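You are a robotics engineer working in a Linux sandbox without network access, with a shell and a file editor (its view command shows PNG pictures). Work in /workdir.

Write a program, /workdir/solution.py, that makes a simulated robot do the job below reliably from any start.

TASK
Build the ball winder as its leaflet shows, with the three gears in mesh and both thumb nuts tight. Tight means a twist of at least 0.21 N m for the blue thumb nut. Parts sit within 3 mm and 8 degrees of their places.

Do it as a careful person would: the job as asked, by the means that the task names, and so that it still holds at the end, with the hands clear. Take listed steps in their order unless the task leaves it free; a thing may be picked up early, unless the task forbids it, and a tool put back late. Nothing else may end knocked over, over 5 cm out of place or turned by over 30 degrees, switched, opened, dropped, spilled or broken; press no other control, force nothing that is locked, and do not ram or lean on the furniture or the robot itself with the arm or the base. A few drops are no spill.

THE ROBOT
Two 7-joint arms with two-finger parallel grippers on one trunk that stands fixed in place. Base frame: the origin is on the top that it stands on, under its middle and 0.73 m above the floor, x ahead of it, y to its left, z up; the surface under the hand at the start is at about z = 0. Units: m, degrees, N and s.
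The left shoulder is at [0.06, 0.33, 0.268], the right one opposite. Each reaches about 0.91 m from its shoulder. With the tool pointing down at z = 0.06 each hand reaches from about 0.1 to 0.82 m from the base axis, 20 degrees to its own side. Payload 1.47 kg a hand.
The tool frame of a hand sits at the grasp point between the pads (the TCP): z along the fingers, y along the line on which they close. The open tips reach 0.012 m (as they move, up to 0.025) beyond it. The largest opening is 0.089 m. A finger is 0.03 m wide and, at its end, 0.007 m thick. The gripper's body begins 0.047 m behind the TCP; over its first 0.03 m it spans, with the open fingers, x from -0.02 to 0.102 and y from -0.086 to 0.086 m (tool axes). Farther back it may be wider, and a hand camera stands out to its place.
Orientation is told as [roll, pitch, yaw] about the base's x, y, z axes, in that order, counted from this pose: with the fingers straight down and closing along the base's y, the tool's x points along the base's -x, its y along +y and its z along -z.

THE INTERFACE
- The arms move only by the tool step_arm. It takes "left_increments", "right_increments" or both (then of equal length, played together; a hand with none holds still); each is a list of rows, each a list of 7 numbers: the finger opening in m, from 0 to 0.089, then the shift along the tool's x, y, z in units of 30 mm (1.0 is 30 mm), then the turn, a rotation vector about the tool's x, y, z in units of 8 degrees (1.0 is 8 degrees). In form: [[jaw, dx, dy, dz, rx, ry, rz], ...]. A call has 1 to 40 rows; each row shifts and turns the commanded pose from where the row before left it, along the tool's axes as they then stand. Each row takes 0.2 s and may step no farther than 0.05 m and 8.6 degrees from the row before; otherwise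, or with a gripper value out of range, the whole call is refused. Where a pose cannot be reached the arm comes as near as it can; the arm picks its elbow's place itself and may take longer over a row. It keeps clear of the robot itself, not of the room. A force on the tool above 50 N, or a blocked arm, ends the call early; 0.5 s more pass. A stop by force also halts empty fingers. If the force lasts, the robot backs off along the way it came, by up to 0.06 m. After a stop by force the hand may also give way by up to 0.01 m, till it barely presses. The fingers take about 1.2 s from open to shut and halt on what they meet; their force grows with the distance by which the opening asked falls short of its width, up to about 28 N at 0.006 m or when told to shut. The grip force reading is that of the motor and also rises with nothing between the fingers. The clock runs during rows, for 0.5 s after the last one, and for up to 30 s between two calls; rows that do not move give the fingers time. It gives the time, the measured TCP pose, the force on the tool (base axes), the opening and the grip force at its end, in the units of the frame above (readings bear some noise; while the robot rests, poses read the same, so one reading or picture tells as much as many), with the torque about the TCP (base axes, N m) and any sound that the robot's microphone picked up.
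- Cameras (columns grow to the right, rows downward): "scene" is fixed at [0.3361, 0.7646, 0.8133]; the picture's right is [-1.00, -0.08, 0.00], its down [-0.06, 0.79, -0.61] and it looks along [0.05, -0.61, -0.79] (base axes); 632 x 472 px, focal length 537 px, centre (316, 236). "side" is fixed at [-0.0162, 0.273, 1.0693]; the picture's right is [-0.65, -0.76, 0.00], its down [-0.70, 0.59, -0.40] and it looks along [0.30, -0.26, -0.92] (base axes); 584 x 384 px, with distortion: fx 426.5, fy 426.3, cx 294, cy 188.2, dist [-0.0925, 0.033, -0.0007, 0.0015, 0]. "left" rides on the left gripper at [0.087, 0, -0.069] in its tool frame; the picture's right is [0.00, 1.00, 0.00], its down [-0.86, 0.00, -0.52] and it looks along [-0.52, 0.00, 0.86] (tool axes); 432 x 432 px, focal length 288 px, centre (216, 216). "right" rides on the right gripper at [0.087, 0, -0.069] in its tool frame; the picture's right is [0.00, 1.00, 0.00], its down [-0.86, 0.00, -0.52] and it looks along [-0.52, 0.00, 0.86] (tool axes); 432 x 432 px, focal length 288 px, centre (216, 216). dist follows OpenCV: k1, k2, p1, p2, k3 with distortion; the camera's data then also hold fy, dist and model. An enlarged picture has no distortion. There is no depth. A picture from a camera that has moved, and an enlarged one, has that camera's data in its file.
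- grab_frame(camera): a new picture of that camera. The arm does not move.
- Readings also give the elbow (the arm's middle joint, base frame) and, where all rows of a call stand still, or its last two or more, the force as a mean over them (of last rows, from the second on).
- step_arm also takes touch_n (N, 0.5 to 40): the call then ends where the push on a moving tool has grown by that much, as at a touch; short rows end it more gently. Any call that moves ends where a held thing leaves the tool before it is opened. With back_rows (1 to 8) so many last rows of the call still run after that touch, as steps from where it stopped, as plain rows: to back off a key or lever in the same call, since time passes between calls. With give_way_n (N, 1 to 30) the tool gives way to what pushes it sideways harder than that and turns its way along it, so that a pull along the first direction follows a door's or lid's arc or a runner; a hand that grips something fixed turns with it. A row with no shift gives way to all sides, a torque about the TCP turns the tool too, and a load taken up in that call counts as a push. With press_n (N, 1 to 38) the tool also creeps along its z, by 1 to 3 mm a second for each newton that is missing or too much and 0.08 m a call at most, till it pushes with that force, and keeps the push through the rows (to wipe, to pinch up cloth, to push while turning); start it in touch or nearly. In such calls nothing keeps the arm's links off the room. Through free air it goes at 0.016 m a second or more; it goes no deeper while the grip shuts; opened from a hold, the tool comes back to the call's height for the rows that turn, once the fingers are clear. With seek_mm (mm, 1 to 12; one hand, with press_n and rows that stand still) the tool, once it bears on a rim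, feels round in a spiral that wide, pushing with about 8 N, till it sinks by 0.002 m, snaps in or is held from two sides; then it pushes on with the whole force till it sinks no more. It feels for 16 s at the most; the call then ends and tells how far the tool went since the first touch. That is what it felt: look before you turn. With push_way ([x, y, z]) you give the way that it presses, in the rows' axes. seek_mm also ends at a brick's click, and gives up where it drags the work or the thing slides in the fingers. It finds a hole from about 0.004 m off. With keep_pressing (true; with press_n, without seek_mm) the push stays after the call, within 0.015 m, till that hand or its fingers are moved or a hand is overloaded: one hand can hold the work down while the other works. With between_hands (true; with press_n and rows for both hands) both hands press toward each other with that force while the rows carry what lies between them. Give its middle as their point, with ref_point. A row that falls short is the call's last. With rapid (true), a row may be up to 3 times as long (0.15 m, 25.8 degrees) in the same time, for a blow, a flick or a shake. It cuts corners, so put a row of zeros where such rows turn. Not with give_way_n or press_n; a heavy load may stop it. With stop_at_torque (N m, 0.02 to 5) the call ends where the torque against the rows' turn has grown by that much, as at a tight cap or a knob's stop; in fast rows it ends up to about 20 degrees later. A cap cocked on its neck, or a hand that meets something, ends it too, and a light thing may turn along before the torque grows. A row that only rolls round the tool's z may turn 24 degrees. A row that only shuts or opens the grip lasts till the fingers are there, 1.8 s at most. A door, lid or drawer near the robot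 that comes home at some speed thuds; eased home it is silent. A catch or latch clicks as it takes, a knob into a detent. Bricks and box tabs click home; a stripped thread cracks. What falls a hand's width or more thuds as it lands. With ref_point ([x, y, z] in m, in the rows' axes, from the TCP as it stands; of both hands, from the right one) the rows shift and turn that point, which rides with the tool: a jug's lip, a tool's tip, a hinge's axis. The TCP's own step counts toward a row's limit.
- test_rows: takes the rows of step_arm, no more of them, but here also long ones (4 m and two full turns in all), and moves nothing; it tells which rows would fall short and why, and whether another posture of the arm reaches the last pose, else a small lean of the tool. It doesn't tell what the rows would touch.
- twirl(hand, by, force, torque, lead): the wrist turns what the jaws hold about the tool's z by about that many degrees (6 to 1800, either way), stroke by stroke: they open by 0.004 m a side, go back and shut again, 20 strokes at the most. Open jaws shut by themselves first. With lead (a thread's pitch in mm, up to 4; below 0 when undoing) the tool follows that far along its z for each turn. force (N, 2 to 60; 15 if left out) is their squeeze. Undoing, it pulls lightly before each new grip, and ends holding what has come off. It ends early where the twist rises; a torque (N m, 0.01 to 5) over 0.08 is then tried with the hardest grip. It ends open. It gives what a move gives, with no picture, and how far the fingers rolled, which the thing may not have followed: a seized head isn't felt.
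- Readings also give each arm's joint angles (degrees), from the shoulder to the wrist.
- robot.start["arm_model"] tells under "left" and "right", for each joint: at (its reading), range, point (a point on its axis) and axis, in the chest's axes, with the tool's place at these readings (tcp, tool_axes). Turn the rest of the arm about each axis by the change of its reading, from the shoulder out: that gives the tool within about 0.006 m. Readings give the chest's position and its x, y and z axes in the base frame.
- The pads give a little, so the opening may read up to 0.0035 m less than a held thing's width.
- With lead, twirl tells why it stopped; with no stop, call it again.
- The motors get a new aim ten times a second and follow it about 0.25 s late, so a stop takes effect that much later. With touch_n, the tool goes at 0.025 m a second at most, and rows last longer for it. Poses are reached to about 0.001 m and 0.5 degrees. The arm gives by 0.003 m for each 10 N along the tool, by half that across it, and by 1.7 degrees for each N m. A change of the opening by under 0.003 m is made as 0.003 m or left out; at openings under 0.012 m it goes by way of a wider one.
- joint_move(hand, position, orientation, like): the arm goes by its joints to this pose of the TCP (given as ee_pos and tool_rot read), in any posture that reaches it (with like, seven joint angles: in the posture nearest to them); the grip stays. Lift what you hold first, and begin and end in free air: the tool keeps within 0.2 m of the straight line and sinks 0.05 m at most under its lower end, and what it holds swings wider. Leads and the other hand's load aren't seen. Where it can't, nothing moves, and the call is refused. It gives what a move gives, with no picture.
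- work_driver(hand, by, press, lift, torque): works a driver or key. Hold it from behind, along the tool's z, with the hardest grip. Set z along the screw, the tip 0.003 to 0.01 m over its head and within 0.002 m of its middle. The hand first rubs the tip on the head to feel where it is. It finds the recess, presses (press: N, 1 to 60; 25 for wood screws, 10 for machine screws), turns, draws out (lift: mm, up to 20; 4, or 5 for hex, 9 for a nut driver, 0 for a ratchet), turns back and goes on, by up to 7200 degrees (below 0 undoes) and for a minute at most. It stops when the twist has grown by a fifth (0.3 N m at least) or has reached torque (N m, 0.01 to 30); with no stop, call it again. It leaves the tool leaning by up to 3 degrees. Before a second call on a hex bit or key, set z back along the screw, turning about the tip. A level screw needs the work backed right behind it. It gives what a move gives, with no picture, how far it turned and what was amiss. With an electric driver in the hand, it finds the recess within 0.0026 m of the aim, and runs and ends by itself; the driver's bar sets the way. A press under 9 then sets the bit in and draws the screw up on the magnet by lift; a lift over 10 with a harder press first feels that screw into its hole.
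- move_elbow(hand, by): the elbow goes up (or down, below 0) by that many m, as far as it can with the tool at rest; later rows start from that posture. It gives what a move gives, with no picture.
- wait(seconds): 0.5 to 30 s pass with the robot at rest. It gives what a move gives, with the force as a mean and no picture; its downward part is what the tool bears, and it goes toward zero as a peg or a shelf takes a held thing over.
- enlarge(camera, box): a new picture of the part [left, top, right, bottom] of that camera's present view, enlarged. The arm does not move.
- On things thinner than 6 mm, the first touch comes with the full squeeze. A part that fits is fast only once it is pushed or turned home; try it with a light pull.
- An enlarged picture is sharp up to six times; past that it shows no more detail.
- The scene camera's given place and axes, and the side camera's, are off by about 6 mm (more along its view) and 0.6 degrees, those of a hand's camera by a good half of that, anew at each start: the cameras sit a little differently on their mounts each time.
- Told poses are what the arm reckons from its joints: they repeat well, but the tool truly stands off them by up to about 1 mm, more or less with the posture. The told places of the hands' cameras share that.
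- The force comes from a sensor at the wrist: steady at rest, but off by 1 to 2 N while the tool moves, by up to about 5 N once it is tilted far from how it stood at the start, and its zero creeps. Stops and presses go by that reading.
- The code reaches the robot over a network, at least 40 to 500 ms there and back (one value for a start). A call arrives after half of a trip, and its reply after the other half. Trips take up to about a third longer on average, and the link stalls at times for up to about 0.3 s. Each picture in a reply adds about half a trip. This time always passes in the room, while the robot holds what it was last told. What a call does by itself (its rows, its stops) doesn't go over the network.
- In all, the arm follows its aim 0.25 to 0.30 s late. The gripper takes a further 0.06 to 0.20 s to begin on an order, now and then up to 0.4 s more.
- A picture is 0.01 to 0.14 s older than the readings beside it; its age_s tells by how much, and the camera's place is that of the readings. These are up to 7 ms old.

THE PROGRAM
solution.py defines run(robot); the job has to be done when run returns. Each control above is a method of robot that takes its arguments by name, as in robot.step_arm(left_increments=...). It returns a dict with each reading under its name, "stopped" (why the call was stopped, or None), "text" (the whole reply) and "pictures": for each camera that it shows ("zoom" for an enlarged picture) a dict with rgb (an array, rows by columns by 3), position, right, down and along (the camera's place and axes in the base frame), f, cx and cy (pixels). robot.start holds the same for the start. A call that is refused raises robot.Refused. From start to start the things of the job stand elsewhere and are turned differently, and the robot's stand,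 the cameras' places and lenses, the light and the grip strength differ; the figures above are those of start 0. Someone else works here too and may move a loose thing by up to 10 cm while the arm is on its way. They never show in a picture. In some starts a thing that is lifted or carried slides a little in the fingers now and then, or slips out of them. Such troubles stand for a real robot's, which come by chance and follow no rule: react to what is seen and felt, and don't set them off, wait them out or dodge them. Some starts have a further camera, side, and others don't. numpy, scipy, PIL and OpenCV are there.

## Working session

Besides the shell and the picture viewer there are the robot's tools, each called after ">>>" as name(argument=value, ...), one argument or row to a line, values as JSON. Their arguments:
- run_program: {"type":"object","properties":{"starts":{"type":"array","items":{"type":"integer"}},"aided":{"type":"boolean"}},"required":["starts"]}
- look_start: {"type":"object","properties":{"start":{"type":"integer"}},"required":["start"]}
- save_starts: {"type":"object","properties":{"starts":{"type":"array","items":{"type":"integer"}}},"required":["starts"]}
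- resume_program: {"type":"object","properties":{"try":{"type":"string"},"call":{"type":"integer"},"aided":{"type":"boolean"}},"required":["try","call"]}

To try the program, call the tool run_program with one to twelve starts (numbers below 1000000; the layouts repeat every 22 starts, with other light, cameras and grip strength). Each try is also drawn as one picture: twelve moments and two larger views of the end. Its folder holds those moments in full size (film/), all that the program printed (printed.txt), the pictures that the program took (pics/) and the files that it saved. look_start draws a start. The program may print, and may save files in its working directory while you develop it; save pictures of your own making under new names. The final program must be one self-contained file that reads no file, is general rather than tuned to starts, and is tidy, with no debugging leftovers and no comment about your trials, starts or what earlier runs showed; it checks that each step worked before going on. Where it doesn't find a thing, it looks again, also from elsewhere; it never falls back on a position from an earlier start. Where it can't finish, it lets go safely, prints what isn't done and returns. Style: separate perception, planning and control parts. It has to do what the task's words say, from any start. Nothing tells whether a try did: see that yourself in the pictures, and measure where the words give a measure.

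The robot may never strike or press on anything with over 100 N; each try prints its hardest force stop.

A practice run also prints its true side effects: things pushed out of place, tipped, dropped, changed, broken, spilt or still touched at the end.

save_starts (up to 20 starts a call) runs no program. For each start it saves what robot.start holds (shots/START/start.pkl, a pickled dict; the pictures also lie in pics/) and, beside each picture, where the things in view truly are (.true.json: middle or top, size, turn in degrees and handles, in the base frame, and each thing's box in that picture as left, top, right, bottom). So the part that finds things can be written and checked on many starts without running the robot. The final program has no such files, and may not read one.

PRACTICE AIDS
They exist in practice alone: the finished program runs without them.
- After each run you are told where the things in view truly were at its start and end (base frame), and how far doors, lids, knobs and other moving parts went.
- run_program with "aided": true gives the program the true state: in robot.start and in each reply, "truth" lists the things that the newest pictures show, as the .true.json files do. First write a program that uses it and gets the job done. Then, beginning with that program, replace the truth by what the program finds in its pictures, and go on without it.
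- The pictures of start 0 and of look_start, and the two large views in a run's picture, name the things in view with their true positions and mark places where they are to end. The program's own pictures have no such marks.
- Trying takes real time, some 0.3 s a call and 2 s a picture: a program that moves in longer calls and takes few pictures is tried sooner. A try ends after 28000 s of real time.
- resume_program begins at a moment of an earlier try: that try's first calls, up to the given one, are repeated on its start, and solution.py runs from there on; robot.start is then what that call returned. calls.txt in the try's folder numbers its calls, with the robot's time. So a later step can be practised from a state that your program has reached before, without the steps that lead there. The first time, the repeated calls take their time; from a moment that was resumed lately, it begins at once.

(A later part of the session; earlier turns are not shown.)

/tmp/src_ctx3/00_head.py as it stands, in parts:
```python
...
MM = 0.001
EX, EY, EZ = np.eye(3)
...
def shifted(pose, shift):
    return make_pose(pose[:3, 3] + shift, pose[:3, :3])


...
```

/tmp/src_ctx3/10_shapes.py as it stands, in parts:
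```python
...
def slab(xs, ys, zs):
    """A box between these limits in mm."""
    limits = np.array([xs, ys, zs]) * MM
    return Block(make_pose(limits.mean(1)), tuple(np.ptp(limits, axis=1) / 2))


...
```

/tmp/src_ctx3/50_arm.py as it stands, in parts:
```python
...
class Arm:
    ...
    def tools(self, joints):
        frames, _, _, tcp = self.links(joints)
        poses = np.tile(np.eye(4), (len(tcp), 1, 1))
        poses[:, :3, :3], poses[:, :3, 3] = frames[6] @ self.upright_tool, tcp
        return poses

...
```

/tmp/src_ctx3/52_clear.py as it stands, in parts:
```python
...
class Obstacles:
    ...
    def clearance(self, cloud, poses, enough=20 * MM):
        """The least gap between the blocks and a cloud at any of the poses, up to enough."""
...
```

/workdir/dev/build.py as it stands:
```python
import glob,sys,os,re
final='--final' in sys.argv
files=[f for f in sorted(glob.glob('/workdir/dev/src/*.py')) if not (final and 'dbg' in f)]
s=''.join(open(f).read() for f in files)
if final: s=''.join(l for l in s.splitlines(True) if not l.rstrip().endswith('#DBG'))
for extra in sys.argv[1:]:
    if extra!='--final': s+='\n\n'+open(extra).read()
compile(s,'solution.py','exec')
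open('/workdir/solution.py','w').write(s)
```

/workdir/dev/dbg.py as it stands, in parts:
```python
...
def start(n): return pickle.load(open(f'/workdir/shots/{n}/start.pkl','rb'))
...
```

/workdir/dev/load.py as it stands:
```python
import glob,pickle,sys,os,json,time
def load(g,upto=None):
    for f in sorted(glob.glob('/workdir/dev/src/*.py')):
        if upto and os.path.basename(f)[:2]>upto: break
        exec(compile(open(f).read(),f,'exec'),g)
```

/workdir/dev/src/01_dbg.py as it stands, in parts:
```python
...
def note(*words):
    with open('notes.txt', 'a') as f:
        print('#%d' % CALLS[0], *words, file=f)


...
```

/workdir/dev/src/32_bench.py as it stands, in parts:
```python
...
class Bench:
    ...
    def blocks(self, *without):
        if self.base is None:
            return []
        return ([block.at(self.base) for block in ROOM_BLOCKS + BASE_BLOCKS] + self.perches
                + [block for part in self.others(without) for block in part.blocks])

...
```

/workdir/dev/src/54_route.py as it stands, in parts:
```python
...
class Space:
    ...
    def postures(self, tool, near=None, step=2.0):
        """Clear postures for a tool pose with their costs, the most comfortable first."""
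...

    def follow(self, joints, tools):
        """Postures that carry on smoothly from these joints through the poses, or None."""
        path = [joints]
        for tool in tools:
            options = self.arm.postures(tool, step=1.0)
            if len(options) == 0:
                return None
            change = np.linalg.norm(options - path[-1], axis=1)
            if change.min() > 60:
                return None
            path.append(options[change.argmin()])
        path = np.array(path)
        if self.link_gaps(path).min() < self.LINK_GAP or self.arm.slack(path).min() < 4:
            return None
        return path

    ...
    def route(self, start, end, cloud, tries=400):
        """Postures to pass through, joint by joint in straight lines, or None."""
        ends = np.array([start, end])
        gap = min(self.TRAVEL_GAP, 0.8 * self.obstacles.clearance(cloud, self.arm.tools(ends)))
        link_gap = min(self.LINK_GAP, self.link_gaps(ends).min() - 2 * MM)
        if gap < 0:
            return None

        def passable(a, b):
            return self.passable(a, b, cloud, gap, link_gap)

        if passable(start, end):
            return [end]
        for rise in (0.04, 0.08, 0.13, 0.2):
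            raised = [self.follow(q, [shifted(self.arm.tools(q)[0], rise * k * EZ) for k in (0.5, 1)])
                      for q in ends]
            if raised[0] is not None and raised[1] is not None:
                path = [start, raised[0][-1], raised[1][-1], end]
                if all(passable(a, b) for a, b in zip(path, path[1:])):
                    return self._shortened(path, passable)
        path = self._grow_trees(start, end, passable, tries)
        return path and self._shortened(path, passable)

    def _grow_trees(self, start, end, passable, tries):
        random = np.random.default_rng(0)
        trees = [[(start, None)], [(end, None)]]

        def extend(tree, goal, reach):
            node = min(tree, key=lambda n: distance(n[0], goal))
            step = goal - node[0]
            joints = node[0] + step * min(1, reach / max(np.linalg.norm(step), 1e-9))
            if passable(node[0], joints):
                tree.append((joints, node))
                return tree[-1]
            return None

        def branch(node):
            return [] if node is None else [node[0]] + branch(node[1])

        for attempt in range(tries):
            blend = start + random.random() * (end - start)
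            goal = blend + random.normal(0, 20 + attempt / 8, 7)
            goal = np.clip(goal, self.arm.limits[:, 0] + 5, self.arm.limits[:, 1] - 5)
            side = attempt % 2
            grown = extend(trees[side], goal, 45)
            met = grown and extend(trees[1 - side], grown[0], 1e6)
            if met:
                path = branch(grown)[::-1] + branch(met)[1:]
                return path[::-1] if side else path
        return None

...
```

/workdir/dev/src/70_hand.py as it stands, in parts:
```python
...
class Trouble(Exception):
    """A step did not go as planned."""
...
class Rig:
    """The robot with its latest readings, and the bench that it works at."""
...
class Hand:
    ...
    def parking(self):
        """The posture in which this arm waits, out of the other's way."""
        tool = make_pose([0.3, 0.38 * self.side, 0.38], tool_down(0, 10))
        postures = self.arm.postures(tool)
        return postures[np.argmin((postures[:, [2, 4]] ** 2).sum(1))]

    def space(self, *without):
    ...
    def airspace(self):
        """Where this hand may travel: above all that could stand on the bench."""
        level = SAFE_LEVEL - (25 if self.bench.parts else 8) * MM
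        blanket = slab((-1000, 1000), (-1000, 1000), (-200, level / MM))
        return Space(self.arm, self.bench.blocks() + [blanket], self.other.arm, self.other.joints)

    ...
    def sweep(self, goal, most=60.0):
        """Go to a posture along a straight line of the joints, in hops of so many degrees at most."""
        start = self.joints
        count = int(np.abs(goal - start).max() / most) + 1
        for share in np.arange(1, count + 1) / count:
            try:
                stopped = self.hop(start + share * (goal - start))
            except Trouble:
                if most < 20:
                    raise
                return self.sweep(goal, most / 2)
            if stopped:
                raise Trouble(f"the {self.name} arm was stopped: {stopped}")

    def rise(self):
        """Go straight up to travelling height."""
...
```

>>> run_program(
  starts=[0,1,3],
)

```text
start 0: the program crashed; ended at 9 s after 7 calls; force stops 0; side effects: none; picture: runs/011_start0/film.png
truly, at the start (base frame, m): flanged brass bush middle [0.232, 0.357, 0.024], turned -105.0 degrees; flanged brass bush middle [0.431, 0.221, 0.024], turned -127.0 degrees; flanged brass bush middle [0.17, -0.012, 0.015], turned -179.0 degrees; large crank gear middle [0.336, 0.287, 0.035], turned 174.0 degrees; white idler gear middle [0.419, 0.481, 0.019], turned -95.0 degrees; black spool gear middle [0.502, 0.204, 0.023], turned 38.0 degrees; steel axle washer middle [0.225, 0.13, 0.019], turned -90.0 degrees; steel axle washer middle [0.225, 0.07, 0.019], turned -90.0 degrees; crank grip middle [0.474, 0.398, 0.037], turned -114.0 degrees; slanted spool head middle [0.193, -0.27, 0.064], turned 132.0 degrees; spool disc middle [0.485, -0.096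, 0.019], turned 123.0 degrees; winding spool middle [0.265, -0.374, 0.048], turned 123.0 degrees; wire yarn guide middle [0.335, -0.34, 0.08], turned -90.0 degrees; green tension post middle [0.175, 0.099, 0.026], turned 56.0 degrees; green tension post middle [0.428, -0.244, 0.035], turned 66.0 degrees; blue thumb nut middle [0.504, 0.051, 0.02], turned 95.0 degrees
truly, at the end (base frame, m): flanged brass bush middle [0.232, 0.357, 0.024], turned -105.0 degrees; flanged brass bush middle [0.431, 0.221, 0.024], turned -127.0 degrees; flanged brass bush middle [0.17, -0.012, 0.015], turned -179.0 degrees; large crank gear middle [0.336, 0.287, 0.035], turned 174.0 degrees; white idler gear middle [0.419, 0.481, 0.019], turned -95.0 degrees; black spool gear middle [0.502, 0.204, 0.023], turned 38.0 degrees; steel axle washer middle [0.225, 0.13, 0.019], turned -90.0 degrees; steel axle washer middle [0.225, 0.07, 0.019], turned -90.0 degrees; crank grip middle [0.474, 0.398, 0.037], turned -114.0 degrees; slanted spool head middle [0.193, -0.27, 0.064], turned 132.0 degrees; spool disc middle [0.485, -0.096, 0.019], turned 123.0 degrees; winding spool middle [0.265, -0.374, 0.048], turned 123.0 degrees; wire yarn guide middle [0.335, -0.34, 0.08], turned -90.0 degrees; green tension post middle [0.175, 0.099, 0.026], turned 56.0 degrees; green tension post middle [0.428, -0.244, 0.035], turned 66.0 degrees; blue thumb nut middle [0.504, 0.051, 0.02], turned 95.0 degrees
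Traceback (most recent call last):
  File "solution.py", line 1768, in call
    reply = getattr(self.robot, control)(**arguments)
Refused: it found no way there; nothing moved

The above exception was the direct cause of the following exception:

Traceback (most recent call last):
  File "solution.py", line 1892, in sweep
    stopped = self.hop(start + share * (goal - start))
  File "solution.py", line 1883, in hop
    return self.rig.call("joint_move", hand=self.name, position=tool[:3, 3].tolist(),
           ~~~~~~~~~~~~~^^^^^^^^^^^^^^^^^^^^^^^^^^^^^^^^^^^^^^^^^^^^^^^^^^^^^^^^^^^^^
  File "solution.py", line 1771, in call
    raise Trouble(f"{control} refused: {refusal}") from refusal
<run_path>.Trouble: joint_move refused: it found no way there; nothing moved

During handling of the above exception, another exception occurred:

Traceback (most recent call last):
  File "solution.py", line 2261, in run
    job.get_ready()
    ~~~~~~~~~~~~~^^
  File "solution.py", line 2205, in get_ready
    hand.park()
    ~~~~~~~~~^^
  File "solution.py", line 1916, in park
    self.travel(self.parking)
    ~~~~~~~~~~~^^^^^^^^^^^^^^
  File "solution.py", line 1912, in travel
    self.sweep(waypoint)
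    ~~~~~~~~~~^^^^^^^^^^
  File "solution.py", line 1896, in sweep
    return self.sweep(goal, most / 2)
           ~~~~~~~~~~^^^^^^^^^^^^^^^^
  File "solution.py", line 1898, in sweep
    raise Trouble(f"the {self.name} arm was stopped: {stopped}")
<run_path>.Trouble: the right arm was stopped: stopped (right hand): the arm was blocked (forearm on something outside); the commanded pose is now the measured one

start 1: the program crashed; ended at 15 s after 8 calls; force stops 0; side effects: none; picture: runs/011_start1/film.png
truly, at the start (base frame, m): flanged brass bush middle [0.208, 0.275, 0.024], turned 111.0 degrees; flanged brass bush middle [0.458, 0.159, 0.024], turned -129.0 degrees; flanged brass bush middle [0.171, 0.331, 0.019], turned 80.0 degrees; large crank gear middle [0.35, 0.26, 0.035], turned -90.0 degrees; white idler gear middle [0.443, 0.409, 0.022], turned -134.0 degrees; black spool gear middle [0.303, 0.433, 0.02], turned 96.0 degrees; steel axle washer middle [0.225, 0.08, 0.019], turned -90.0 degrees; steel axle washer middle [0.225, 0.02, 0.019], turned -90.0 degrees; crank grip middle [0.532, 0.338, 0.037], turned 111.0 degrees; slanted spool head middle [0.23, -0.423, 0.064], turned 152.0 degrees; spool disc middle [0.469, -0.273, 0.019], turned 93.0 degrees; winding spool middle [0.286, -0.23, 0.048], turned 104.0 degrees; wire yarn guide middle [0.335, -0.39, 0.08], turned -90.0 degrees; green tension post middle [0.466, -0.145, 0.035], turned 121.0 degrees; green tension post middle [0.472, -0.188, 0.035], turned -126.0 degrees; blue thumb nut middle [0.338, -0.188, 0.02], turned -62.0 degrees
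truly, at the end (base frame, m): flanged brass bush middle [0.208, 0.275, 0.024], turned 111.0 degrees; flanged brass bush middle [0.458, 0.159, 0.024], turned -129.0 degrees; flanged brass bush middle [0.171, 0.331, 0.019], turned 80.0 degrees; large crank gear middle [0.35, 0.26, 0.035], turned -90.0 degrees; white idler gear middle [0.443, 0.409, 0.022], turned -134.0 degrees; black spool gear middle [0.303, 0.433, 0.02], turned 96.0 degrees; steel axle washer middle [0.225, 0.08, 0.019], turned -90.0 degrees; steel axle washer middle [0.225, 0.02, 0.019], turned -90.0 degrees; crank grip middle [0.532, 0.338, 0.037], turned 111.0 degrees; slanted spool head middle [0.23, -0.423, 0.064], turned 152.0 degrees; spool disc middle [0.469, -0.273, 0.019], turned 93.0 degrees; winding spool middle [0.286, -0.23, 0.048], turned 104.0 degrees; wire yarn guide middle [0.335, -0.39, 0.08], turned -90.0 degrees; green tension post middle [0.466, -0.145, 0.035], turned 121.0 degrees; green tension post middle [0.472, -0.188, 0.035], turned -126.0 degrees; blue thumb nut middle [0.338, -0.188, 0.02], turned -62.0 degrees
Traceback (most recent call last):
  File "solution.py", line 2261, in run
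    job.get_ready()
    ~~~~~~~~~~~~~^^
  File "solution.py", line 2205, in get_ready
    hand.park()
    ~~~~~~~~~^^
  File "solution.py", line 1916, in park
    self.travel(self.parking)
    ~~~~~~~~~~~^^^^^^^^^^^^^^
  File "solution.py", line 1912, in travel
    self.sweep(waypoint)
    ~~~~~~~~~~^^^^^^^^^^
  File "solution.py", line 1898, in sweep
    raise Trouble(f"the {self.name} arm was stopped: {stopped}")
<run_path>.Trouble: the right arm was stopped: stopped (right hand): the arm was blocked (forearm on something outside); the commanded pose is now the measured one

start 3: the program crashed; ended at 9 s after 6 calls; force stops 0; side effects: none; picture: runs/011_start3/film.png
truly, at the start (base frame, m): flanged brass bush middle [0.305, 0.416, 0.024], turned -30.0 degrees; flanged brass bush middle [0.241, 0.343, 0.024], turned -70.0 degrees; flanged brass bush middle [0.477, 0.076, 0.024], turned -70.0 degrees; large crank gear middle [0.275, 0.227, 0.035], turned 171.0 degrees; white idler gear middle [0.439, 0.172, 0.022], turned -143.0 degrees; black spool gear middle [0.496, 0.385, 0.023], turned 120.0 degrees; steel axle washer middle [0.175, 0.08, 0.019], turned -90.0 degrees; steel axle washer middle [0.175, 0.02, 0.019], turned -90.0 degrees; crank grip middle [0.508, 0.236, 0.037], turned 73.0 degrees; slanted spool head middle [0.411, -0.16, 0.064], turned 90.0 degrees; spool disc middle [0.199, -0.454, 0.017], turned -29.0 degrees; winding spool middle [0.351, -0.426, 0.048], turned 88.0 degrees; wire yarn guide middle [0.285, -0.39, 0.08], turned -90.0 degrees; green tension post middle [0.333, -0.284, 0.035], turned 83.0 degrees; green tension post middle [0.231, -0.216, 0.035], turned 173.0 degrees; blue thumb nut middle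 [0.125, 0.027, 0.014], turned -25.0 degrees
truly, at the end (base frame, m): flanged brass bush middle [0.305, 0.416, 0.024], turned -30.0 degrees; flanged brass bush middle [0.241, 0.343, 0.024], turned -70.0 degrees; flanged brass bush middle [0.477, 0.076, 0.024], turned -70.0 degrees; large crank gear middle [0.275, 0.227, 0.035], turned 171.0 degrees; white idler gear middle [0.439, 0.172, 0.022], turned -143.0 degrees; black spool gear middle [0.496, 0.385, 0.023], turned 120.0 degrees; steel axle washer middle [0.175, 0.08, 0.019], turned -90.0 degrees; steel axle washer middle [0.175, 0.02, 0.019], turned -90.0 degrees; crank grip middle [0.508, 0.236, 0.037], turned 73.0 degrees; slanted spool head middle [0.411, -0.16, 0.064], turned 90.0 degrees; spool disc middle [0.199, -0.454, 0.017], turned -29.0 degrees; winding spool middle [0.351, -0.426, 0.048], turned 88.0 degrees; wire yarn guide middle [0.285, -0.39, 0.08], turned -90.0 degrees; green tension post middle [0.333, -0.284, 0.035], turned 83.0 degrees; green tension post middle [0.231, -0.216, 0.035], turned 173.0 degrees; blue thumb nut middle [0.125, 0.027, 0.014], turned -25.0 degrees
Traceback (most recent call last):
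  File "solution.py", line 2261, in run
    job.get_ready()
    ~~~~~~~~~~~~~^^
  File "solution.py", line 2205, in get_ready
    hand.park()
    ~~~~~~~~~^^
  File "solution.py", line 1916, in park
    self.travel(self.parking)
    ~~~~~~~~~~~^^^^^^^^^^^^^^
  File "solution.py", line 1912, in travel
    self.sweep(waypoint)
    ~~~~~~~~~~^^^^^^^^^^
  File "solution.py", line 1898, in sweep
    raise Trouble(f"the {self.name} arm was stopped: {stopped}")
<run_path>.Trouble: the right arm was stopped: stopped (right hand): the arm was blocked (forearm on something outside); the commanded pose is now the measured one
```

```bash
cd /workdir/runs; cat 011_start1/trace.txt 011_start3/trace.txt 011_start3/notes.txt; cat > /workdir/dev/rp.py <<'E'
import pickle,glob,cv2
def replies(run):
    out=[]
    with open(glob.glob(f'/workdir/runs/*{run}/replies.pkl')[-1],'rb') as f:
        while True:
            try: out.append(pickle.load(f))
            except EOFError: break
    return out
E
cd /workdir/dev; python3 - <<'E'
from rp import *
import numpy as np
np.set_printoptions(precision=0,suppress=True,linewidth=170)
for run in ('011_start1','011_start3'):
  for c,a,r in replies(run):
    print(c,a.get('hand'),np.array(a.get('like',[])),np.array(r.get('left_joint angles',[])),np.array(r.get('right_joint angles',[])))
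E
```

```text
#1 0.0 start left 0 {} [459.40 54.60 254.80] [0.0, 0.0, 0.0] F [0.0, 0.0, 0.0] M [0.0, 0.0, 0.0] jaw 0.0888 0.0 None 
#1 1.9 joint_move left 0 {} [206.40 101.40 499.80] [-2.4, -9.9, 0.6] F [0.1, 0.0, 0.1] M [0.0, 0.04, 0.01] jaw 0.0888 0.0 None 
#2 3.5 joint_move left 0 {} [182.40 364.10 518.10] [-10.4, 2.3, 4.2] F [0.2, -0.1, 0.0] M [0.02, 0.02, 0.0] jaw 0.0888 0.1 None 
#3 5.3 joint_move left 0 {} [108.60 377.20 507.90] [-7.9, 7.7, 0.6] F [0.1, -0.3, 0.1] M [0.05, -0.01, -0.02] jaw 0.0888 0.0 None 
#4 7.0 joint_move left 0 {} [163.50 441.00 460.60] [-3.3, 9.8, -0.7] F [0.0, 0.0, 0.1] M [0.0, -0.01, 0.0] jaw 0.0888 0.0 None 
#5 8.8 joint_move left 0 {} [300.20 380.20 379.70] [0.1, 9.9, 0.0] F [-0.1, 0.2, 0.1] M [-0.01, -0.02, 0.0] jaw 0.0888 0.0 None 
#6 10.5 joint_move right 0 {} [267.30 -172.20 362.00] [-8.0, 10.0, 62.4] F [-0.1, -0.2, -0.2] M [0.02, 0.0, 0.0] jaw 0.0888 0.1 None 
#7 12.2 joint_move right 0 {} [53.90 -217.60 443.30] [-6.1, 18.7, 117.9] F [-0.2, -0.2, 0.0] M [0.03, -0.03, 0.01] jaw 0.0888 0.1 None 
#8 14.7 joint_move right 0 {} [-31.20 -353.00 446.40] [-2.0, 18.2, 155.7] F [-0.2, -0.4, 0.2] M [0.06, -0.04, 0.02] jaw 0.0888 0.1 stopped (right hand): the arm was blocked (forearm on something outside); the commanded pose is now the measured one 
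#1 0.0 start left 0 {} [414.60 264.00 273.30] [0.0, 0.0, 0.0] F [0.0, 0.0, 0.0] M [0.0, 0.0, 0.0] jaw 0.0888 0.0 None 
#1 1.9 joint_move left 0 {} [183.00 154.20 426.10] [-4.7, 3.1, 0.5] F [-0.2, 0.2, -0.1] M [-0.03, -0.03, -0.01] jaw 0.0888 0.0 None 
#2 3.4 joint_move left 0 {} [99.70 328.40 474.60] [-3.3, 8.1, -0.2] F [0.3, 0.3, -0.2] M [-0.04, 0.05, 0.0] jaw 0.0888 0.0 None 
#3 4.8 joint_move left 0 {} [299.80 380.20 380.00] [0.0, 10.1, 0.1] F [0.3, -0.1, -0.2] M [0.0, 0.05, 0.0] jaw 0.0888 0.0 None 
#4 6.5 joint_move right 0 {} [190.10 -97.30 429.00] [3.2, 14.4, 2.0] F [0.3, -0.1, -0.2] M [0.01, 0.05, 0.01] jaw 0.0888 0.0 None 
#5 7.9 joint_move right 0 {} [132.00 -285.00 483.20] [-3.0, 15.8, 4.4] F [-0.2, 0.1, 0.1] M [-0.01, -0.01, 0.02] jaw 0.0888 0.1 None 
#6 9.3 joint_move right 0 {} [245.80 -345.40 423.00] [-0.7, 11.9, 0.9] F [-0.1, 0.2, -0.2] M [-0.03, -0.01, 0.02] jaw 0.0888 0.1 stopped (right hand): the arm was blocked (forearm on something outside); the commanded pose is now the measured one 
start None [] [  26.    2.    9.  110.   -0.   68. -145.] [-59. -36.  49. 133.  27.  74. 156.]
joint_move left [  67.  -35.   -1.  104.   -9.  105. -116.] [  66.  -35.   -0.  104.   -9.  105. -116.] [-59. -36.  49. 133.  27.  74. 156.]
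joint_move left [108. -72. -11.  97. -18. 142. -87.] [  35.  -53.  -17.  101.   -5.  128. -155.] [-59. -36.  49. 133.  27.  74. 156.]
joint_move left [  79.  -69.  -12.  102.   -3.  141. -107.] [  79.  -69.  -12.  102.   -3.  141. -107.] [-59. -36.  49. 133.  27.  74. 156.]
joint_move left [123. -85.  -7. 102.  -1. 155. -60.] [122. -85.  -7. 102.  -2. 155. -60.] [-59. -36.  49. 133.  27.  74. 156.]
joint_move left [ 167. -101.   -2.  103.    1.  168.  -12.] [ 166. -101.   -3.  103.   -1.  168.  -14.] [-59. -36.  49. 133.  27.  74. 156.]
joint_move right [-18. -53.  37. 126.  16. 100. 127.] [ 166. -101.   -3.  103.   -1.  168.  -14.] [-18. -53.  37. 126.  16. 100. 127.]
joint_move right [ 23. -70.  25. 118.   5. 125.  98.] [ 166. -101.   -3.  103.   -1.  168.  -14.] [ 30. -67.  25. 118.   4. 125. 104.]
joint_move right [ 65. -87.  13. 110.  -6. 151.  69.] [ 166. -101.   -3.  103.   -1.  168.  -14.] [ 71. -75.  22. 113.   4. 142. 104.]
start None [] [  32.  -24.  -19.  132.   -8.   72. -162.] [  83.  -17.  -50.  117.  -13.   74. -142.]
joint_move left [  77.  -50.  -13.  122.   -5.  104. -112.] [  76.  -50.  -12.  122.   -5.  104. -113.] [  83.  -17.  -50.  117.  -13.   74. -142.]
joint_move left [122. -75.  -8. 112.  -2. 136. -62.] [  42.  -63.   -8.  113.    1.  134. -141.] [  83.  -17.  -50.  117.  -13.   74. -142.]
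joint_move left [ 167. -101.   -2.  103.    1.  168.  -12.] [  54.  -50.  -35.  120.  -22.  112. -156.] [  83.  -17.  -50.  117.  -13.   74. -142.]
joint_move right [111. -45. -34. 112.  -9. 105. -99.] [  54.  -50.  -35.  120.  -22.  112. -156.] [ 108.  -44.  -33.  113.   -8.  105. -101.]
joint_move right [139. -73. -18. 108.  -4. 137. -55.] [  54.  -50.  -35.  120.  -22.  112. -156.] [ 98. -60. -19. 108.  -2. 135. -97.]
joint_move right [ 167. -101.   -2.  103.    1.  168.  -12.] [  54.  -50.  -35.  120.  -22.  112. -156.] [ 101.  -73.  -30.  112.  -24.  137. -107.]cat: 011_start3/notes.txt: No such file or directory
```

View /workdir/runs/011_start1/film.png

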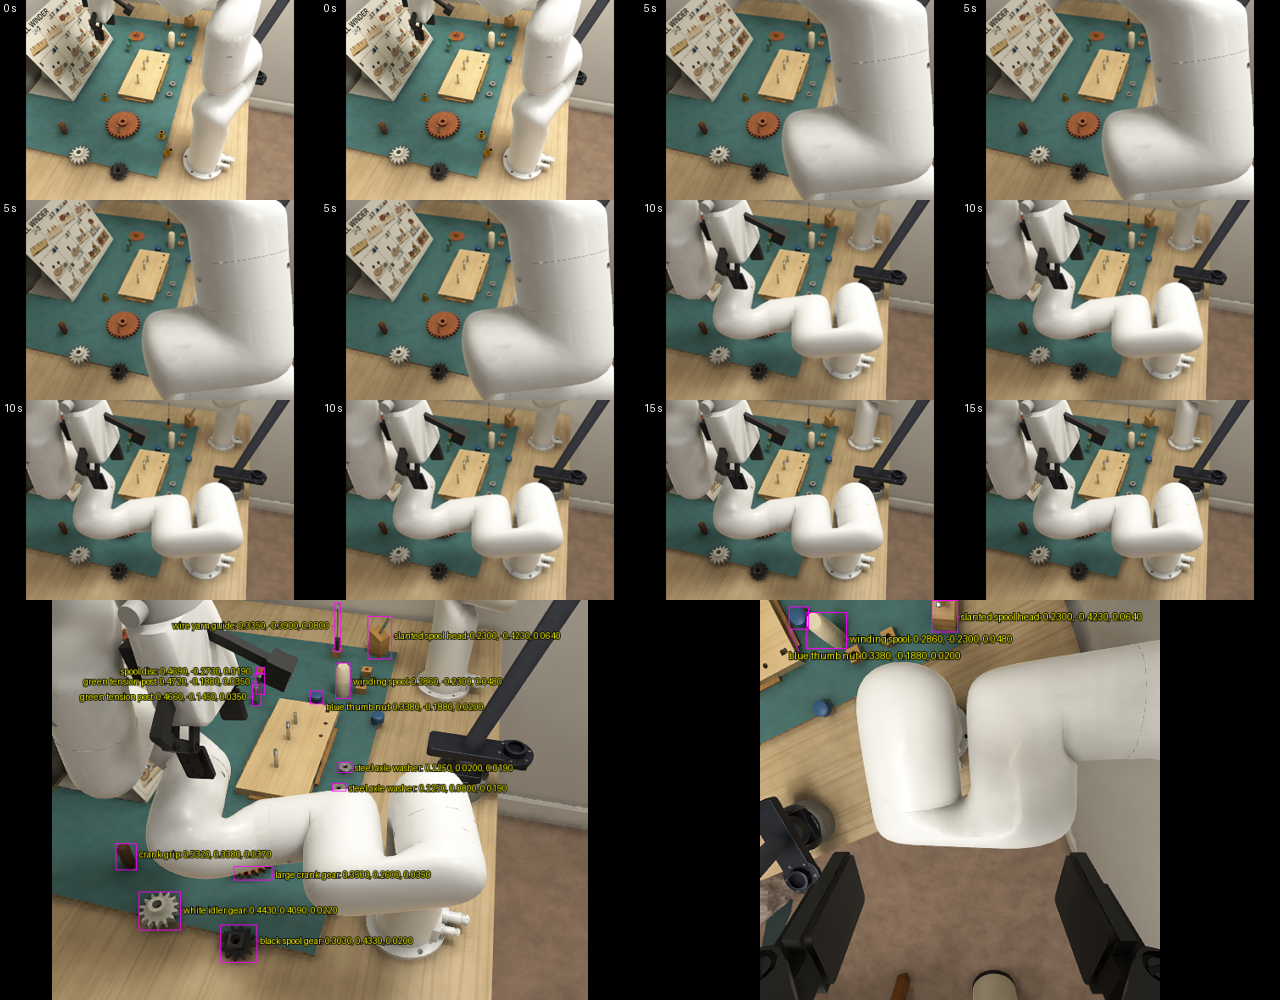

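```bash
cd /workdir/dev; python3 - <<'E'
p='src/70_hand.py'; s=open(p).read()
s=s.replace('''        postures = self.arm.postures(tool)
        return postures[np.argmin((postures[:, [2, 4]] ** 2).sum(1))]
''','''        return self.airspace().postures(tool)[0][0]
''')
s=s.replace('''            if stopped:
                raise Trouble(f"the {self.name} arm was stopped: {stopped}")
''','''            if stopped:
                raise Trouble(f"the {self.name} arm was stopped: {stopped}")
            if np.abs(self.joints - start - share * (goal - start)).max() > 10: note('POSTURE', np.round(start + share * (goal - start)), np.round(self.joints))  #DBG
''')
open(p,'w').write(s)
p='src/32_bench.py'; s=open(p).read()
s=s.replace('''        if self.base is None:
            return []
''','''        if self.base is None:
            return [slab((-1000, 1000), (520 * side, 1500 * side), (0, 2000)) for side in (1, -1)]
''')
open(p,'w').write(s)
E
cat > t23.py <<'E'
from load import *; load(globals()); exec(open('dbg.py').read())
np.set_printoptions(precision=0,suppress=True,linewidth=170)
trace=lambda *a:None
class R: pass
for n in range(22):
    r=R();r.start=start(n);rig=Rig(r);out=[]
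    for h in rig.hands.values():
        t=time.time();p=h.airspace().route(h.joints,h.parking,h.cloud)
        out.append((h.parking,p and len(p),round(time.time()-t,1)))
        rig.readings[h.name+'_joint angles']=h.parking
    print(n,out)
E
python3 t23.py
```

```text
0 [(array([-44., -39.,  21., 121.,   9., 105., 153.]), 2, 0.1), (array([-44., -39.,  21., 121.,   9., 105., 153.]), 1, 0.0)]
1 [(array([-44., -39.,  21., 121.,   9., 104., 153.]), 1, 0.0), (array([-44., -39.,  21., 121.,   9., 104., 153.]), 1, 0.0)]
2 [(array([-44., -39.,  21., 121.,   9., 104., 153.]), 1, 0.0), (array([-44., -39.,  21., 121.,   9., 104., 153.]), 2, 0.0)]
3 [(array([-44., -39.,  21., 121.,   9., 104., 153.]), 1, 0.0), (array([-44., -39.,  21., 121.,   9., 105., 153.]), 2, 0.0)]
4 [(array([-44., -39.,  21., 121.,   9., 104., 153.]), 1, 0.0), (array([-44., -39.,  21., 121.,   9., 104., 153.]), 1, 0.0)]
5 [(array([-44., -39.,  21., 121.,   9., 104., 153.]), 1, 0.0), (array([-44., -39.,  21., 121.,   9., 104., 153.]), 1, 0.0)]
6 [(array([-44., -39.,  21., 121.,   9., 104., 153.]), 1, 0.0), (array([-44., -39.,  21., 121.,   9., 104., 153.]), 1, 0.0)]
7 [(array([-44., -39.,  21., 121.,   9., 105., 153.]), 1, 0.0), (array([-44., -39.,  21., 121.,   9., 104., 153.]), 2, 0.0)]
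8 [(array([-44., -39.,  21., 121.,   9., 104., 153.]), 1, 0.0), (array([-44., -39.,  21., 121.,   9., 104., 153.]), 2, 0.0)]
9 [(array([-44., -39.,  21., 121.,   9., 104., 153.]), 1, 0.0), (array([-44., -39.,  21., 121.,   9., 104., 153.]), 1, 0.0)]
10 [(array([-44., -39.,  21., 121.,   9., 104., 153.]), 1, 0.0), (array([-44., -39.,  21., 121.,   9., 104., 153.]), 1, 0.0)]
11 [(array([-44., -39.,  21., 121.,   9., 104., 153.]), 1, 0.0), (array([-44., -39.,  21., 121.,   9., 104., 153.]), 1, 0.0)]
12 [(array([-44., -39.,  21., 121.,   9., 105., 153.]), None, 0.0), (array([-44., -39.,  21., 121.,   9., 104., 153.]), 1, 0.0)]
13 [(array([-44., -39.,  21., 121.,   9., 104., 153.]), 1, 0.0), (array([-44., -39.,  21., 121.,   9., 104., 153.]), 1, 0.0)]
14 [(array([-44., -39.,  21., 121.,   9., 105., 153.]), 2, 0.0), (array([-44., -39.,  21., 121.,   9., 104., 153.]), 1, 0.0)]
15 [(array([-44., -39.,  21., 121.,   9., 104., 153.]), 1, 0.0), (array([-44., -39.,  21., 121.,   9., 104., 153.]), 3, 0.1)]
16 [(array([-44., -39.,  21., 121.,   9., 104., 153.]), 1, 0.0), (array([-44., -39.,  21., 121.,   9., 104., 153.]), 1, 0.0)]
17 [(array([-44., -39.,  21., 121.,   9., 104., 153.]), 1, 0.0), (array([-44., -39.,  21., 121.,   9., 105., 153.]), 1, 0.0)]
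18 [(array([-44., -39.,  21., 121.,   9., 105., 153.]), 1, 0.0), (array([-44., -39.,  21., 121.,   9., 105., 153.]), 1, 0.0)]
19 [(array([-44., -39.,  21., 121.,   9., 104., 153.]), 1, 0.0), (array([-44., -39.,  21., 121.,   9., 104., 153.]), 2, 0.0)]
20 [(array([-44., -39.,  21., 121.,   9., 104., 153.]), 1, 0.0), (array([-44., -39.,  21., 121.,   9., 104., 153.]), 1, 0.0)]
21 [(array([-44., -39.,  21., 121.,   9., 104., 153.]), 1, 0.0), (array([-44., -39.,  21., 121.,   9., 104., 153.]), 1, 0.0)]
```

```bash
cd /workdir/dev; python3 - <<'E'
p='src/54_route.py'; s=open(p).read()
s=s.replace('''        ends = np.array([start, end])
        gap = min''','''        if self.obstacles.clearance(cloud, self.arm.tools(start)) < 0:
            free = self._way_out(start, cloud)
            rest = free is not None and self.route(free, end, cloud, tries)
            return [free] + rest if rest else None
        ends = np.array([start, end])
        gap = min''')
s=s.replace('''    def _grow_trees(self''','''    def _way_out(self, joints, cloud):
        """The nearest posture with some room round the hand, for a hand that starts without."""
        for reach, way in itertools.product((0.02, 0.04, 0.07), (EZ, EY, -EY, EX, -EX)):
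            path = self.follow(joints, [shifted(self.arm.tools(joints)[0], reach * way)], checked=1)
            if path is not None and self.obstacles.clearance(cloud, self.arm.tools(path[-1])) > 8 * MM:
                return path[-1]
        return None

    def _grow_trees(self''')
s=s.replace('''    def follow(self, joints, tools):
        """Postures that carry on smoothly from these joints through the poses, or None."""''','''    def follow(self, joints, tools, checked=0):
        """Postures that carry on smoothly from these joints through the poses, or None."""''')
s=s.replace("        path = np.array(path)\n","        path = np.array(path[checked:])\n")
open(p,'w').write(s)
E
python3 t23.py | sed -n 13p; python3 build.py
```

```text
12 [(array([-44., -39.,  21., 121.,   9., 105., 153.]), 2, 0.0), (array([-44., -39.,  21., 121.,   9., 104., 153.]), 1, 0.0)]
```

>>> run_program(
  starts=[0,1],
)

```text
start 0: the program ran to its end; ended at 198 s after 136 calls; force stops 0; side effects: winder bush is still touched; picture: runs/012_start0/film.png
truly, at the start (base frame, m): flanged brass bush middle [0.232, 0.357, 0.024], turned -105.0 degrees; flanged brass bush middle [0.431, 0.221, 0.024], turned -127.0 degrees; flanged brass bush middle [0.17, -0.012, 0.015], turned -179.0 degrees; large crank gear middle [0.336, 0.287, 0.035], turned 174.0 degrees; white idler gear middle [0.419, 0.481, 0.019], turned -95.0 degrees; black spool gear middle [0.502, 0.204, 0.023], turned 38.0 degrees; steel axle washer middle [0.225, 0.13, 0.019], turned -90.0 degrees; steel axle washer middle [0.225, 0.07, 0.019], turned -90.0 degrees; crank grip middle [0.474, 0.398, 0.037], turned -114.0 degrees; slanted spool head middle [0.193, -0.27, 0.064],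 turned 132.0 degrees; spool disc middle [0.485, -0.096, 0.019], turned 123.0 degrees; winding spool middle [0.265, -0.374, 0.048], turned 123.0 degrees; wire yarn guide middle [0.335, -0.34, 0.08], turned -90.0 degrees; green tension post middle [0.175, 0.099, 0.026], turned 56.0 degrees; green tension post middle [0.428, -0.244, 0.035], turned 66.0 degrees; blue thumb nut middle [0.504, 0.051, 0.02], turned 95.0 degrees
truly, at the end (base frame, m): flanged brass bush middle [0.232, 0.357, 0.024], turned -105.0 degrees; flanged brass bush middle [0.431, 0.222, 0.175], turned -126.0 degrees; flanged brass bush middle [0.17, -0.012, 0.015], turned -179.0 degrees; large crank gear middle [0.336, 0.287, 0.035], turned 174.0 degrees; white idler gear middle [0.419, 0.481, 0.019], turned -95.0 degrees; black spool gear middle [0.502, 0.204, 0.023], turned 38.0 degrees; steel axle washer middle [0.225, 0.13, 0.019], turned -90.0 degrees; steel axle washer middle [0.225, 0.07, 0.019], turned -90.0 degrees; crank grip middle [0.474, 0.398, 0.037], turned -114.0 degrees; slanted spool head middle [0.193, -0.27, 0.064], turned 132.0 degrees; spool disc middle [0.485, -0.096, 0.019], turned 123.0 degrees; winding spool middle [0.265, -0.374, 0.048], turned 123.0 degrees; wire yarn guide middle [0.335, -0.34, 0.08], turned -90.0 degrees; green tension post middle [0.175, 0.099, 0.026], turned 56.0 degrees; green tension post middle [0.428, -0.244, 0.035], turned 66.0 degrees; blue thumb nut middle [0.504, 0.051, 0.02], turned 95.0 degrees
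Not done: bush on the spool axle: no way to set the brass bush in as it is held

start 1: the program ran to its end; ended at 206 s after 142 calls; force stops 0; side effects: none; picture: runs/012_start1/film.png
truly, at the start (base frame, m): flanged brass bush middle [0.208, 0.275, 0.024], turned 111.0 degrees; flanged brass bush middle [0.458, 0.159, 0.024], turned -129.0 degrees; flanged brass bush middle [0.171, 0.331, 0.019], turned 80.0 degrees; large crank gear middle [0.35, 0.26, 0.035], turned -90.0 degrees; white idler gear middle [0.443, 0.409, 0.022], turned -134.0 degrees; black spool gear middle [0.303, 0.433, 0.02], turned 96.0 degrees; steel axle washer middle [0.225, 0.08, 0.019], turned -90.0 degrees; steel axle washer middle [0.225, 0.02, 0.019], turned -90.0 degrees; crank grip middle [0.532, 0.338, 0.037], turned 111.0 degrees; slanted spool head middle [0.23, -0.423, 0.064], turned 152.0 degrees; spool disc middle [0.469, -0.273, 0.019], turned 93.0 degrees; winding spool middle [0.286, -0.23, 0.048], turned 104.0 degrees; wire yarn guide middle [0.335, -0.39, 0.08], turned -90.0 degrees; green tension post middle [0.466, -0.145, 0.035], turned 121.0 degrees; green tension post middle [0.472, -0.188, 0.035], turned -126.0 degrees; blue thumb nut middle [0.338, -0.188, 0.02], turned -62.0 degrees
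truly, at the end (base frame, m): flanged brass bush middle [0.208, 0.275, 0.024], turned 111.0 degrees; flanged brass bush middle [0.428, 0.14, 0.028], turned -116.0 degrees; flanged brass bush middle [0.171, 0.331, 0.019], turned 80.0 degrees; large crank gear middle [0.35, 0.26, 0.035], turned -90.0 degrees; white idler gear middle [0.443, 0.409, 0.022], turned -134.0 degrees; black spool gear middle [0.303, 0.433, 0.02], turned 96.0 degrees; steel axle washer middle [0.225, 0.08, 0.019], turned -90.0 degrees; steel axle washer middle [0.225, 0.02, 0.019], turned -90.0 degrees; crank grip middle [0.532, 0.338, 0.037], turned 111.0 degrees; slanted spool head middle [0.23, -0.423, 0.064], turned 152.0 degrees; spool disc middle [0.469, -0.273, 0.019], turned 93.0 degrees; winding spool middle [0.286, -0.23, 0.048], turned 104.0 degrees; wire yarn guide middle [0.335, -0.39, 0.08], turned -90.0 degrees; green tension post middle [0.466, -0.145, 0.035], turned 121.0 degrees; green tension post middle [0.472, -0.188, 0.035], turned -126.0 degrees; blue thumb nut middle [0.338, -0.188, 0.02], turned -62.0 degrees
Not done: bush on the spool axle: the left hand was stopped: stopped in row 7 (left hand): the held thing left the tool; the commanded pose is now the measured one
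```

```bash
cd /workdir/runs; cat 012_start0/notes.txt; tail -14 012_start0/trace.txt; grep -v stock 012_start1/notes.txt; tail -12 012_start1/trace.txt; ls 012_start1
```

```text
#37 calibrated left (344.58 39.21 30.18) tilt 0.11@110 yaw 0.1 (-0.74 -2.71 -1.91) tilt 0.36@-112 yaw -0.2
#88 calibrated right (344.73 39.93 28.91) tilt 0.06@69 yaw -0.1 (-2.00 -4.03 -6.94) tilt 0.16@73 yaw 0.3
#118 POSTURE [-20.  -5.  32. 108.   2.  89. -25.] [-10.  -5.  22. 108.   1.  89. -24.]
#121 stock crank gear 0.63 (335.96 286.05 10.24) tilt 0.07@84 yaw 174.5 0.63
#121 stock spool disc 0.78 (484.46 -96.37 9.29) tilt 0.16@152 yaw 0.0 0.78
#121 stock idler gear 0.63 (419.30 477.28 7.88) tilt 13.51@90 yaw 20.7 0.63
#121 stock spool gear 0.53 (502.40 203.12 8.83) tilt 0.37@-146 yaw 38.3 0.53
#121 stock washer 0.77 (224.86 129.38 17.49) tilt 0.06@-58 yaw 0.0 0.77 0.76
#121 stock washer 0.76 (224.83 69.32 17.55) tilt 0.08@-32 yaw 0.0 0.77 0.76
#121 stock thumb nut 0.78 (498.93 101.01 9.22) tilt 0.02@-130 yaw -0.0 0.78 0.76
#121 stock thumb nut 0.76 (503.94 50.09 9.32) tilt 0.01@11 yaw -0.0 0.78 0.76
#121 stock brass bush 0.77 (431.08 220.08 9.39) tilt 0.06@-42 yaw 0.0 0.77 0.70 0.41
#121 stock brass bush 0.70 (231.92 356.09 9.49) tilt 0.03@-38 yaw 0.0 0.77 0.70 0.41
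#121 stock brass bush 0.41 (169.73 -12.73 0.24) tilt 0.02@-32 yaw 0.0 0.77 0.70 0.41
#121 stock spool head 0.73 (195.75 -273.03 9.10) tilt 0.27@4 yaw 131.2 0.73
#121 stock winding spool 0.65 (264.28 -373.91 9.33) tilt 0.24@54 yaw -0.0 0.65
#121 stock crank grip 0.54 (474.32 397.71 9.25) tilt 0.17@-150 yaw -0.0 0.54
#121 stock tension post 0.52 (427.18 -243.96 9.30) tilt 0.11@117 yaw 0.0 0.52 0.46
#121 stock tension post 0.46 (174.74 98.09 0.08) tilt 0.05@-66 yaw 0.0 0.52 0.46
#121 stock wooden stand 0.67 (244.20 -270.21 9.40) tilt 0.11@31 yaw -0.6 0.67 0.67
#121 stock wooden stand 0.67 (244.26 -200.15 9.43) tilt 0.07@37 yaw -0.3 0.67 0.67
#121 stock yarn guide 0.40 (334.99 -339.62 11.21) tilt 0.06@-171 yaw 89.8 0.40
#121 ===== bush on the spool axle
#121 plan bush on the spool axle left cost 0.1 (0.00 0.00 31.40) tilt 180.00@0 yaw 60.0
#126 remeasure brass bush 1 score 0.79 support 0.64 (431.08 220.08 9.39) tilt 0.06@-42 yaw 0.0 -> (430.07 219.06 9.05) tilt 0.93@74 yaw -0.0
#126    final (430.23 219.41 10.28) tilt 0.00@67 yaw 0.0
#129 remeasure brass bush 2 score 0.85 support 0.80 (430.23 219.41 10.28) tilt 0.00@67 yaw 0.0 -> (430.29 220.13 10.37) tilt 0.15@136 yaw 0.0
#129    final (430.04 220.33 10.28) tilt 0.00@158 yaw 0.0
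#132 gripped brass bush opening 13.6 of 14.0 (-0.18 0.03 31.32) tilt 180.00@-98 yaw 59.9
#135 in hand brass bush support 0.74 [-0.11 -1.04 -0.03] [ 0.46 -0.41 -0.03] sd [0.13 0.04 0.14] [0.19 0.18 0.3 ]
#120 153.7 joint_move right 0 {} [357.50 -353.70 362.20] [10.2, 5.6, 72.4] F [0.2, 0.0, 0.0] M [0.0, 0.03, 0.01] jaw 0.0887 0.1 None 
#121 155.6 joint_move right 0 {} [299.30 -379.80 380.30] [0.0, 10.1, -0.2] F [0.1, -0.1, 0.1] M [0.03, 0.02, 0.01] jaw 0.0887 0.2 None 
#122 181.0 joint_move left 0 {} [395.30 323.70 282.40] [-3.5, 4.8, -60.6] F [-0.1, 0.4, -0.1] M [-0.07, -0.02, 0.0] jaw 0.0887 0.0 None 
#123 182.6 joint_move left 0 {} [431.50 219.80 184.50] [-0.1, 0.0, -120.0] F [0.1, 0.2, 0.4] M [-0.04, 0.01, -0.02] jaw 0.0887 0.0 None 
#124 184.4 step_arm left 1 {} [431.20 220.20 185.30] [-0.1, -0.2, -120.0] F [0.3, 0.2, 0.3] M [-0.03, 0.03, -0.01] jaw 0.0239 0.1 None 
#125 185.6 wait left 0 {'seconds': 0.6} [431.20 220.20 185.30] [-0.1, -0.2, -120.0] F [0.3, 0.4, 0.1] M [-0.06, 0.03, -0.02] jaw 0.0239 0.1 None 
#127 187.6 step_arm left 6 {} [431.00 219.60 73.40] [0.0, 0.0, -120.0] F [0.4, 0.6, 0.2] M [-0.09, 0.04, -0.01] jaw 0.0239 0.1 None 
#128 188.8 wait left 0 {'seconds': 0.6} [431.20 219.80 73.90] [0.1, 0.0, -120.0] F [0.2, 0.4, 0.1] M [-0.06, 0.02, -0.01] jaw 0.0239 0.0 None 
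#130 190.2 step_arm left 3 {} [430.20 220.60 75.00] [0.1, 0.0, -120.0] F [0.5, 0.0, 0.4] M [0.0, 0.06, 0.0] jaw 0.0239 0.0 None 
#131 192.6 step_arm left 9 {'touch_n': 6} [430.10 220.50 41.60] [0.0, 0.0, -120.1] F [0.2, 0.3, 0.2] M [-0.05, 0.01, -0.01] jaw 0.0239 0.1 None 
#132 193.9 step_arm left 1 {} [430.30 220.80 41.80] [-0.1, 0.3, -120.1] F [0.2, 0.1, 0.4] M [-0.03, -0.02, 0.0] jaw 0.0136 27.8 None 
#133 195.1 step_arm left 3 {} [429.70 221.10 71.70] [-0.1, 0.3, -120.1] F [-0.2, 0.2, -0.5] M [-0.03, -0.04, -0.01] jaw 0.0136 27.9 None 
#134 196.3 wait left 0 {'seconds': 0.6} [429.80 221.00 71.50] [-0.1, 0.2, -120.1] F [-0.2, 0.2, -0.5] M [-0.02, -0.03, -0.01] jaw 0.0136 28.0 None 
#136 198.2 step_arm left 6 {} [430.70 221.10 192.10] [-0.1, 0.2, -120.1] F [-0.1, 0.3, -0.6] M [-0.05, -0.02, -0.01] jaw 0.0136 28.2 None 
#32 calibrated left (345.25 -10.59 29.22) tilt 0.06@18 yaw -0.1 (-1.00 -1.93 -0.48) tilt 0.25@49 yaw 0.3
#83 calibrated right (345.00 -10.61 29.23) tilt 0.03@-32 yaw -0.0 (-0.29 -1.00 -4.83) tilt 0.14@-96 yaw -0.1
#120 ===== bush on the spool axle
#120 plan bush on the spool axle left cost 0.1 (0.00 0.00 31.40) tilt 180.00@0 yaw -60.0
#127 remeasure brass bush 1 score 0.78 support 0.64 (458.29 158.39 9.33) tilt 0.03@44 yaw -0.0 -> (457.57 159.56 8.32) tilt 1.10@-76 yaw 0.0
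#127    final (457.70 159.14 9.32) tilt 0.00@-67 yaw -0.0
#130 remeasure brass bush 2 score 0.83 support 0.77 (457.70 159.14 9.32) tilt 0.00@-67 yaw -0.0 -> (457.98 158.81 9.26) tilt 0.09@96 yaw -0.0
#130    final (458.04 158.95 9.32) tilt 0.00@78 yaw -0.0
#138 gripped brass bush opening 13.7 of 14.0 (0.01 -0.49 30.88) tilt 179.64@124 yaw -60.0
#141 in hand brass bush support 0.86 [-0.01 0.35 0.37] [-0.2  -0.04  0.  ] sd [0.11 0.07 0.12] [0.26 0.18 0.3 ]
#131 191.3 step_arm left 3 {} [458.60 158.60 74.10] [0.1, -0.2, 119.8] F [0.0, 0.2, -0.1] M [-0.03, 0.0, 0.0] jaw 0.024 0.1 None 
#132 192.5 step_arm left 3 {} [457.30 158.60 74.00] [-0.2, -0.1, 120.0] F [0.0, -0.1, -0.2] M [0.01, -0.01, 0.01] jaw 0.024 0.1 None 
#133 193.7 step_arm left 3 {} [458.40 158.80 74.00] [-0.2, -0.1, 120.0] F [-0.1, 0.1, -0.4] M [-0.03, -0.02, 0.01] jaw 0.024 0.1 None 
#134 196.1 step_arm left 9 {'touch_n': 6} [458.00 159.10 41.40] [-0.1, -0.1, 120.0] F [0.0, -0.1, -0.1] M [0.02, 0.0, 0.01] jaw 0.024 0.0 None 
#135 197.3 step_arm left 3 {} [458.90 159.50 40.20] [0.0, 0.4, 120.0] F [-0.2, 0.0, -0.3] M [-0.01, -0.03, 0.01] jaw 0.024 0.1 None 
#136 198.5 step_arm left 3 {} [457.60 158.90 41.50] [-0.2, -0.1, 120.0] F [-0.2, -0.2, -0.2] M [0.02, -0.04, 0.0] jaw 0.024 0.1 None 
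#137 199.7 step_arm left 3 {} [457.80 158.70 40.20] [0.3, -0.2, 120.0] F [0.0, 0.1, -0.3] M [-0.01, -0.01, 0.01] jaw 0.024 0.0 None 
#138 200.9 step_arm left 1 {} [457.80 158.70 40.20] [0.3, -0.2, 120.0] F [-0.2, -0.1, -0.4] M [0.01, -0.03, 0.01] jaw 0.0137 27.9 None 
#139 202.1 step_arm left 3 {} [457.90 158.30 70.80] [0.3, -0.2, 120.0] F [0.1, -0.1, -0.5] M [0.02, 0.01, -0.01] jaw 0.0137 27.8 None 
#140 203.2 wait left 0 {'seconds': 0.6} [457.80 158.50 70.40] [0.3, -0.2, 120.0] F [-0.1, -0.1, -0.7] M [0.01, -0.02, 0.0] jaw 0.0137 28.0 None 
#142 205.7 step_arm left 7 {} [457.30 159.40 191.70] [0.3, -0.2, 120.0] F [0.0, -0.2, -0.3] M [0.02, -0.01, 0.0] jaw 0.0 18.6 stopped in row 7 (left hand): the held thing left the tool; the commanded pose is now the measured one 
   TEXT left joints allow a turn about the tool's z of: [130.0, -210.0] | heard: thud | stopped in row 7 (left hand): the held thing left the tool; the commanded pose is now the measured one
calls.txt
film
film.png
notes.txt
o0127_loose.jpg
o0130_loose.jpg
o0141_held.jpg
pics
printed.txt
replies.pkl
solution.py
trace.txt
```

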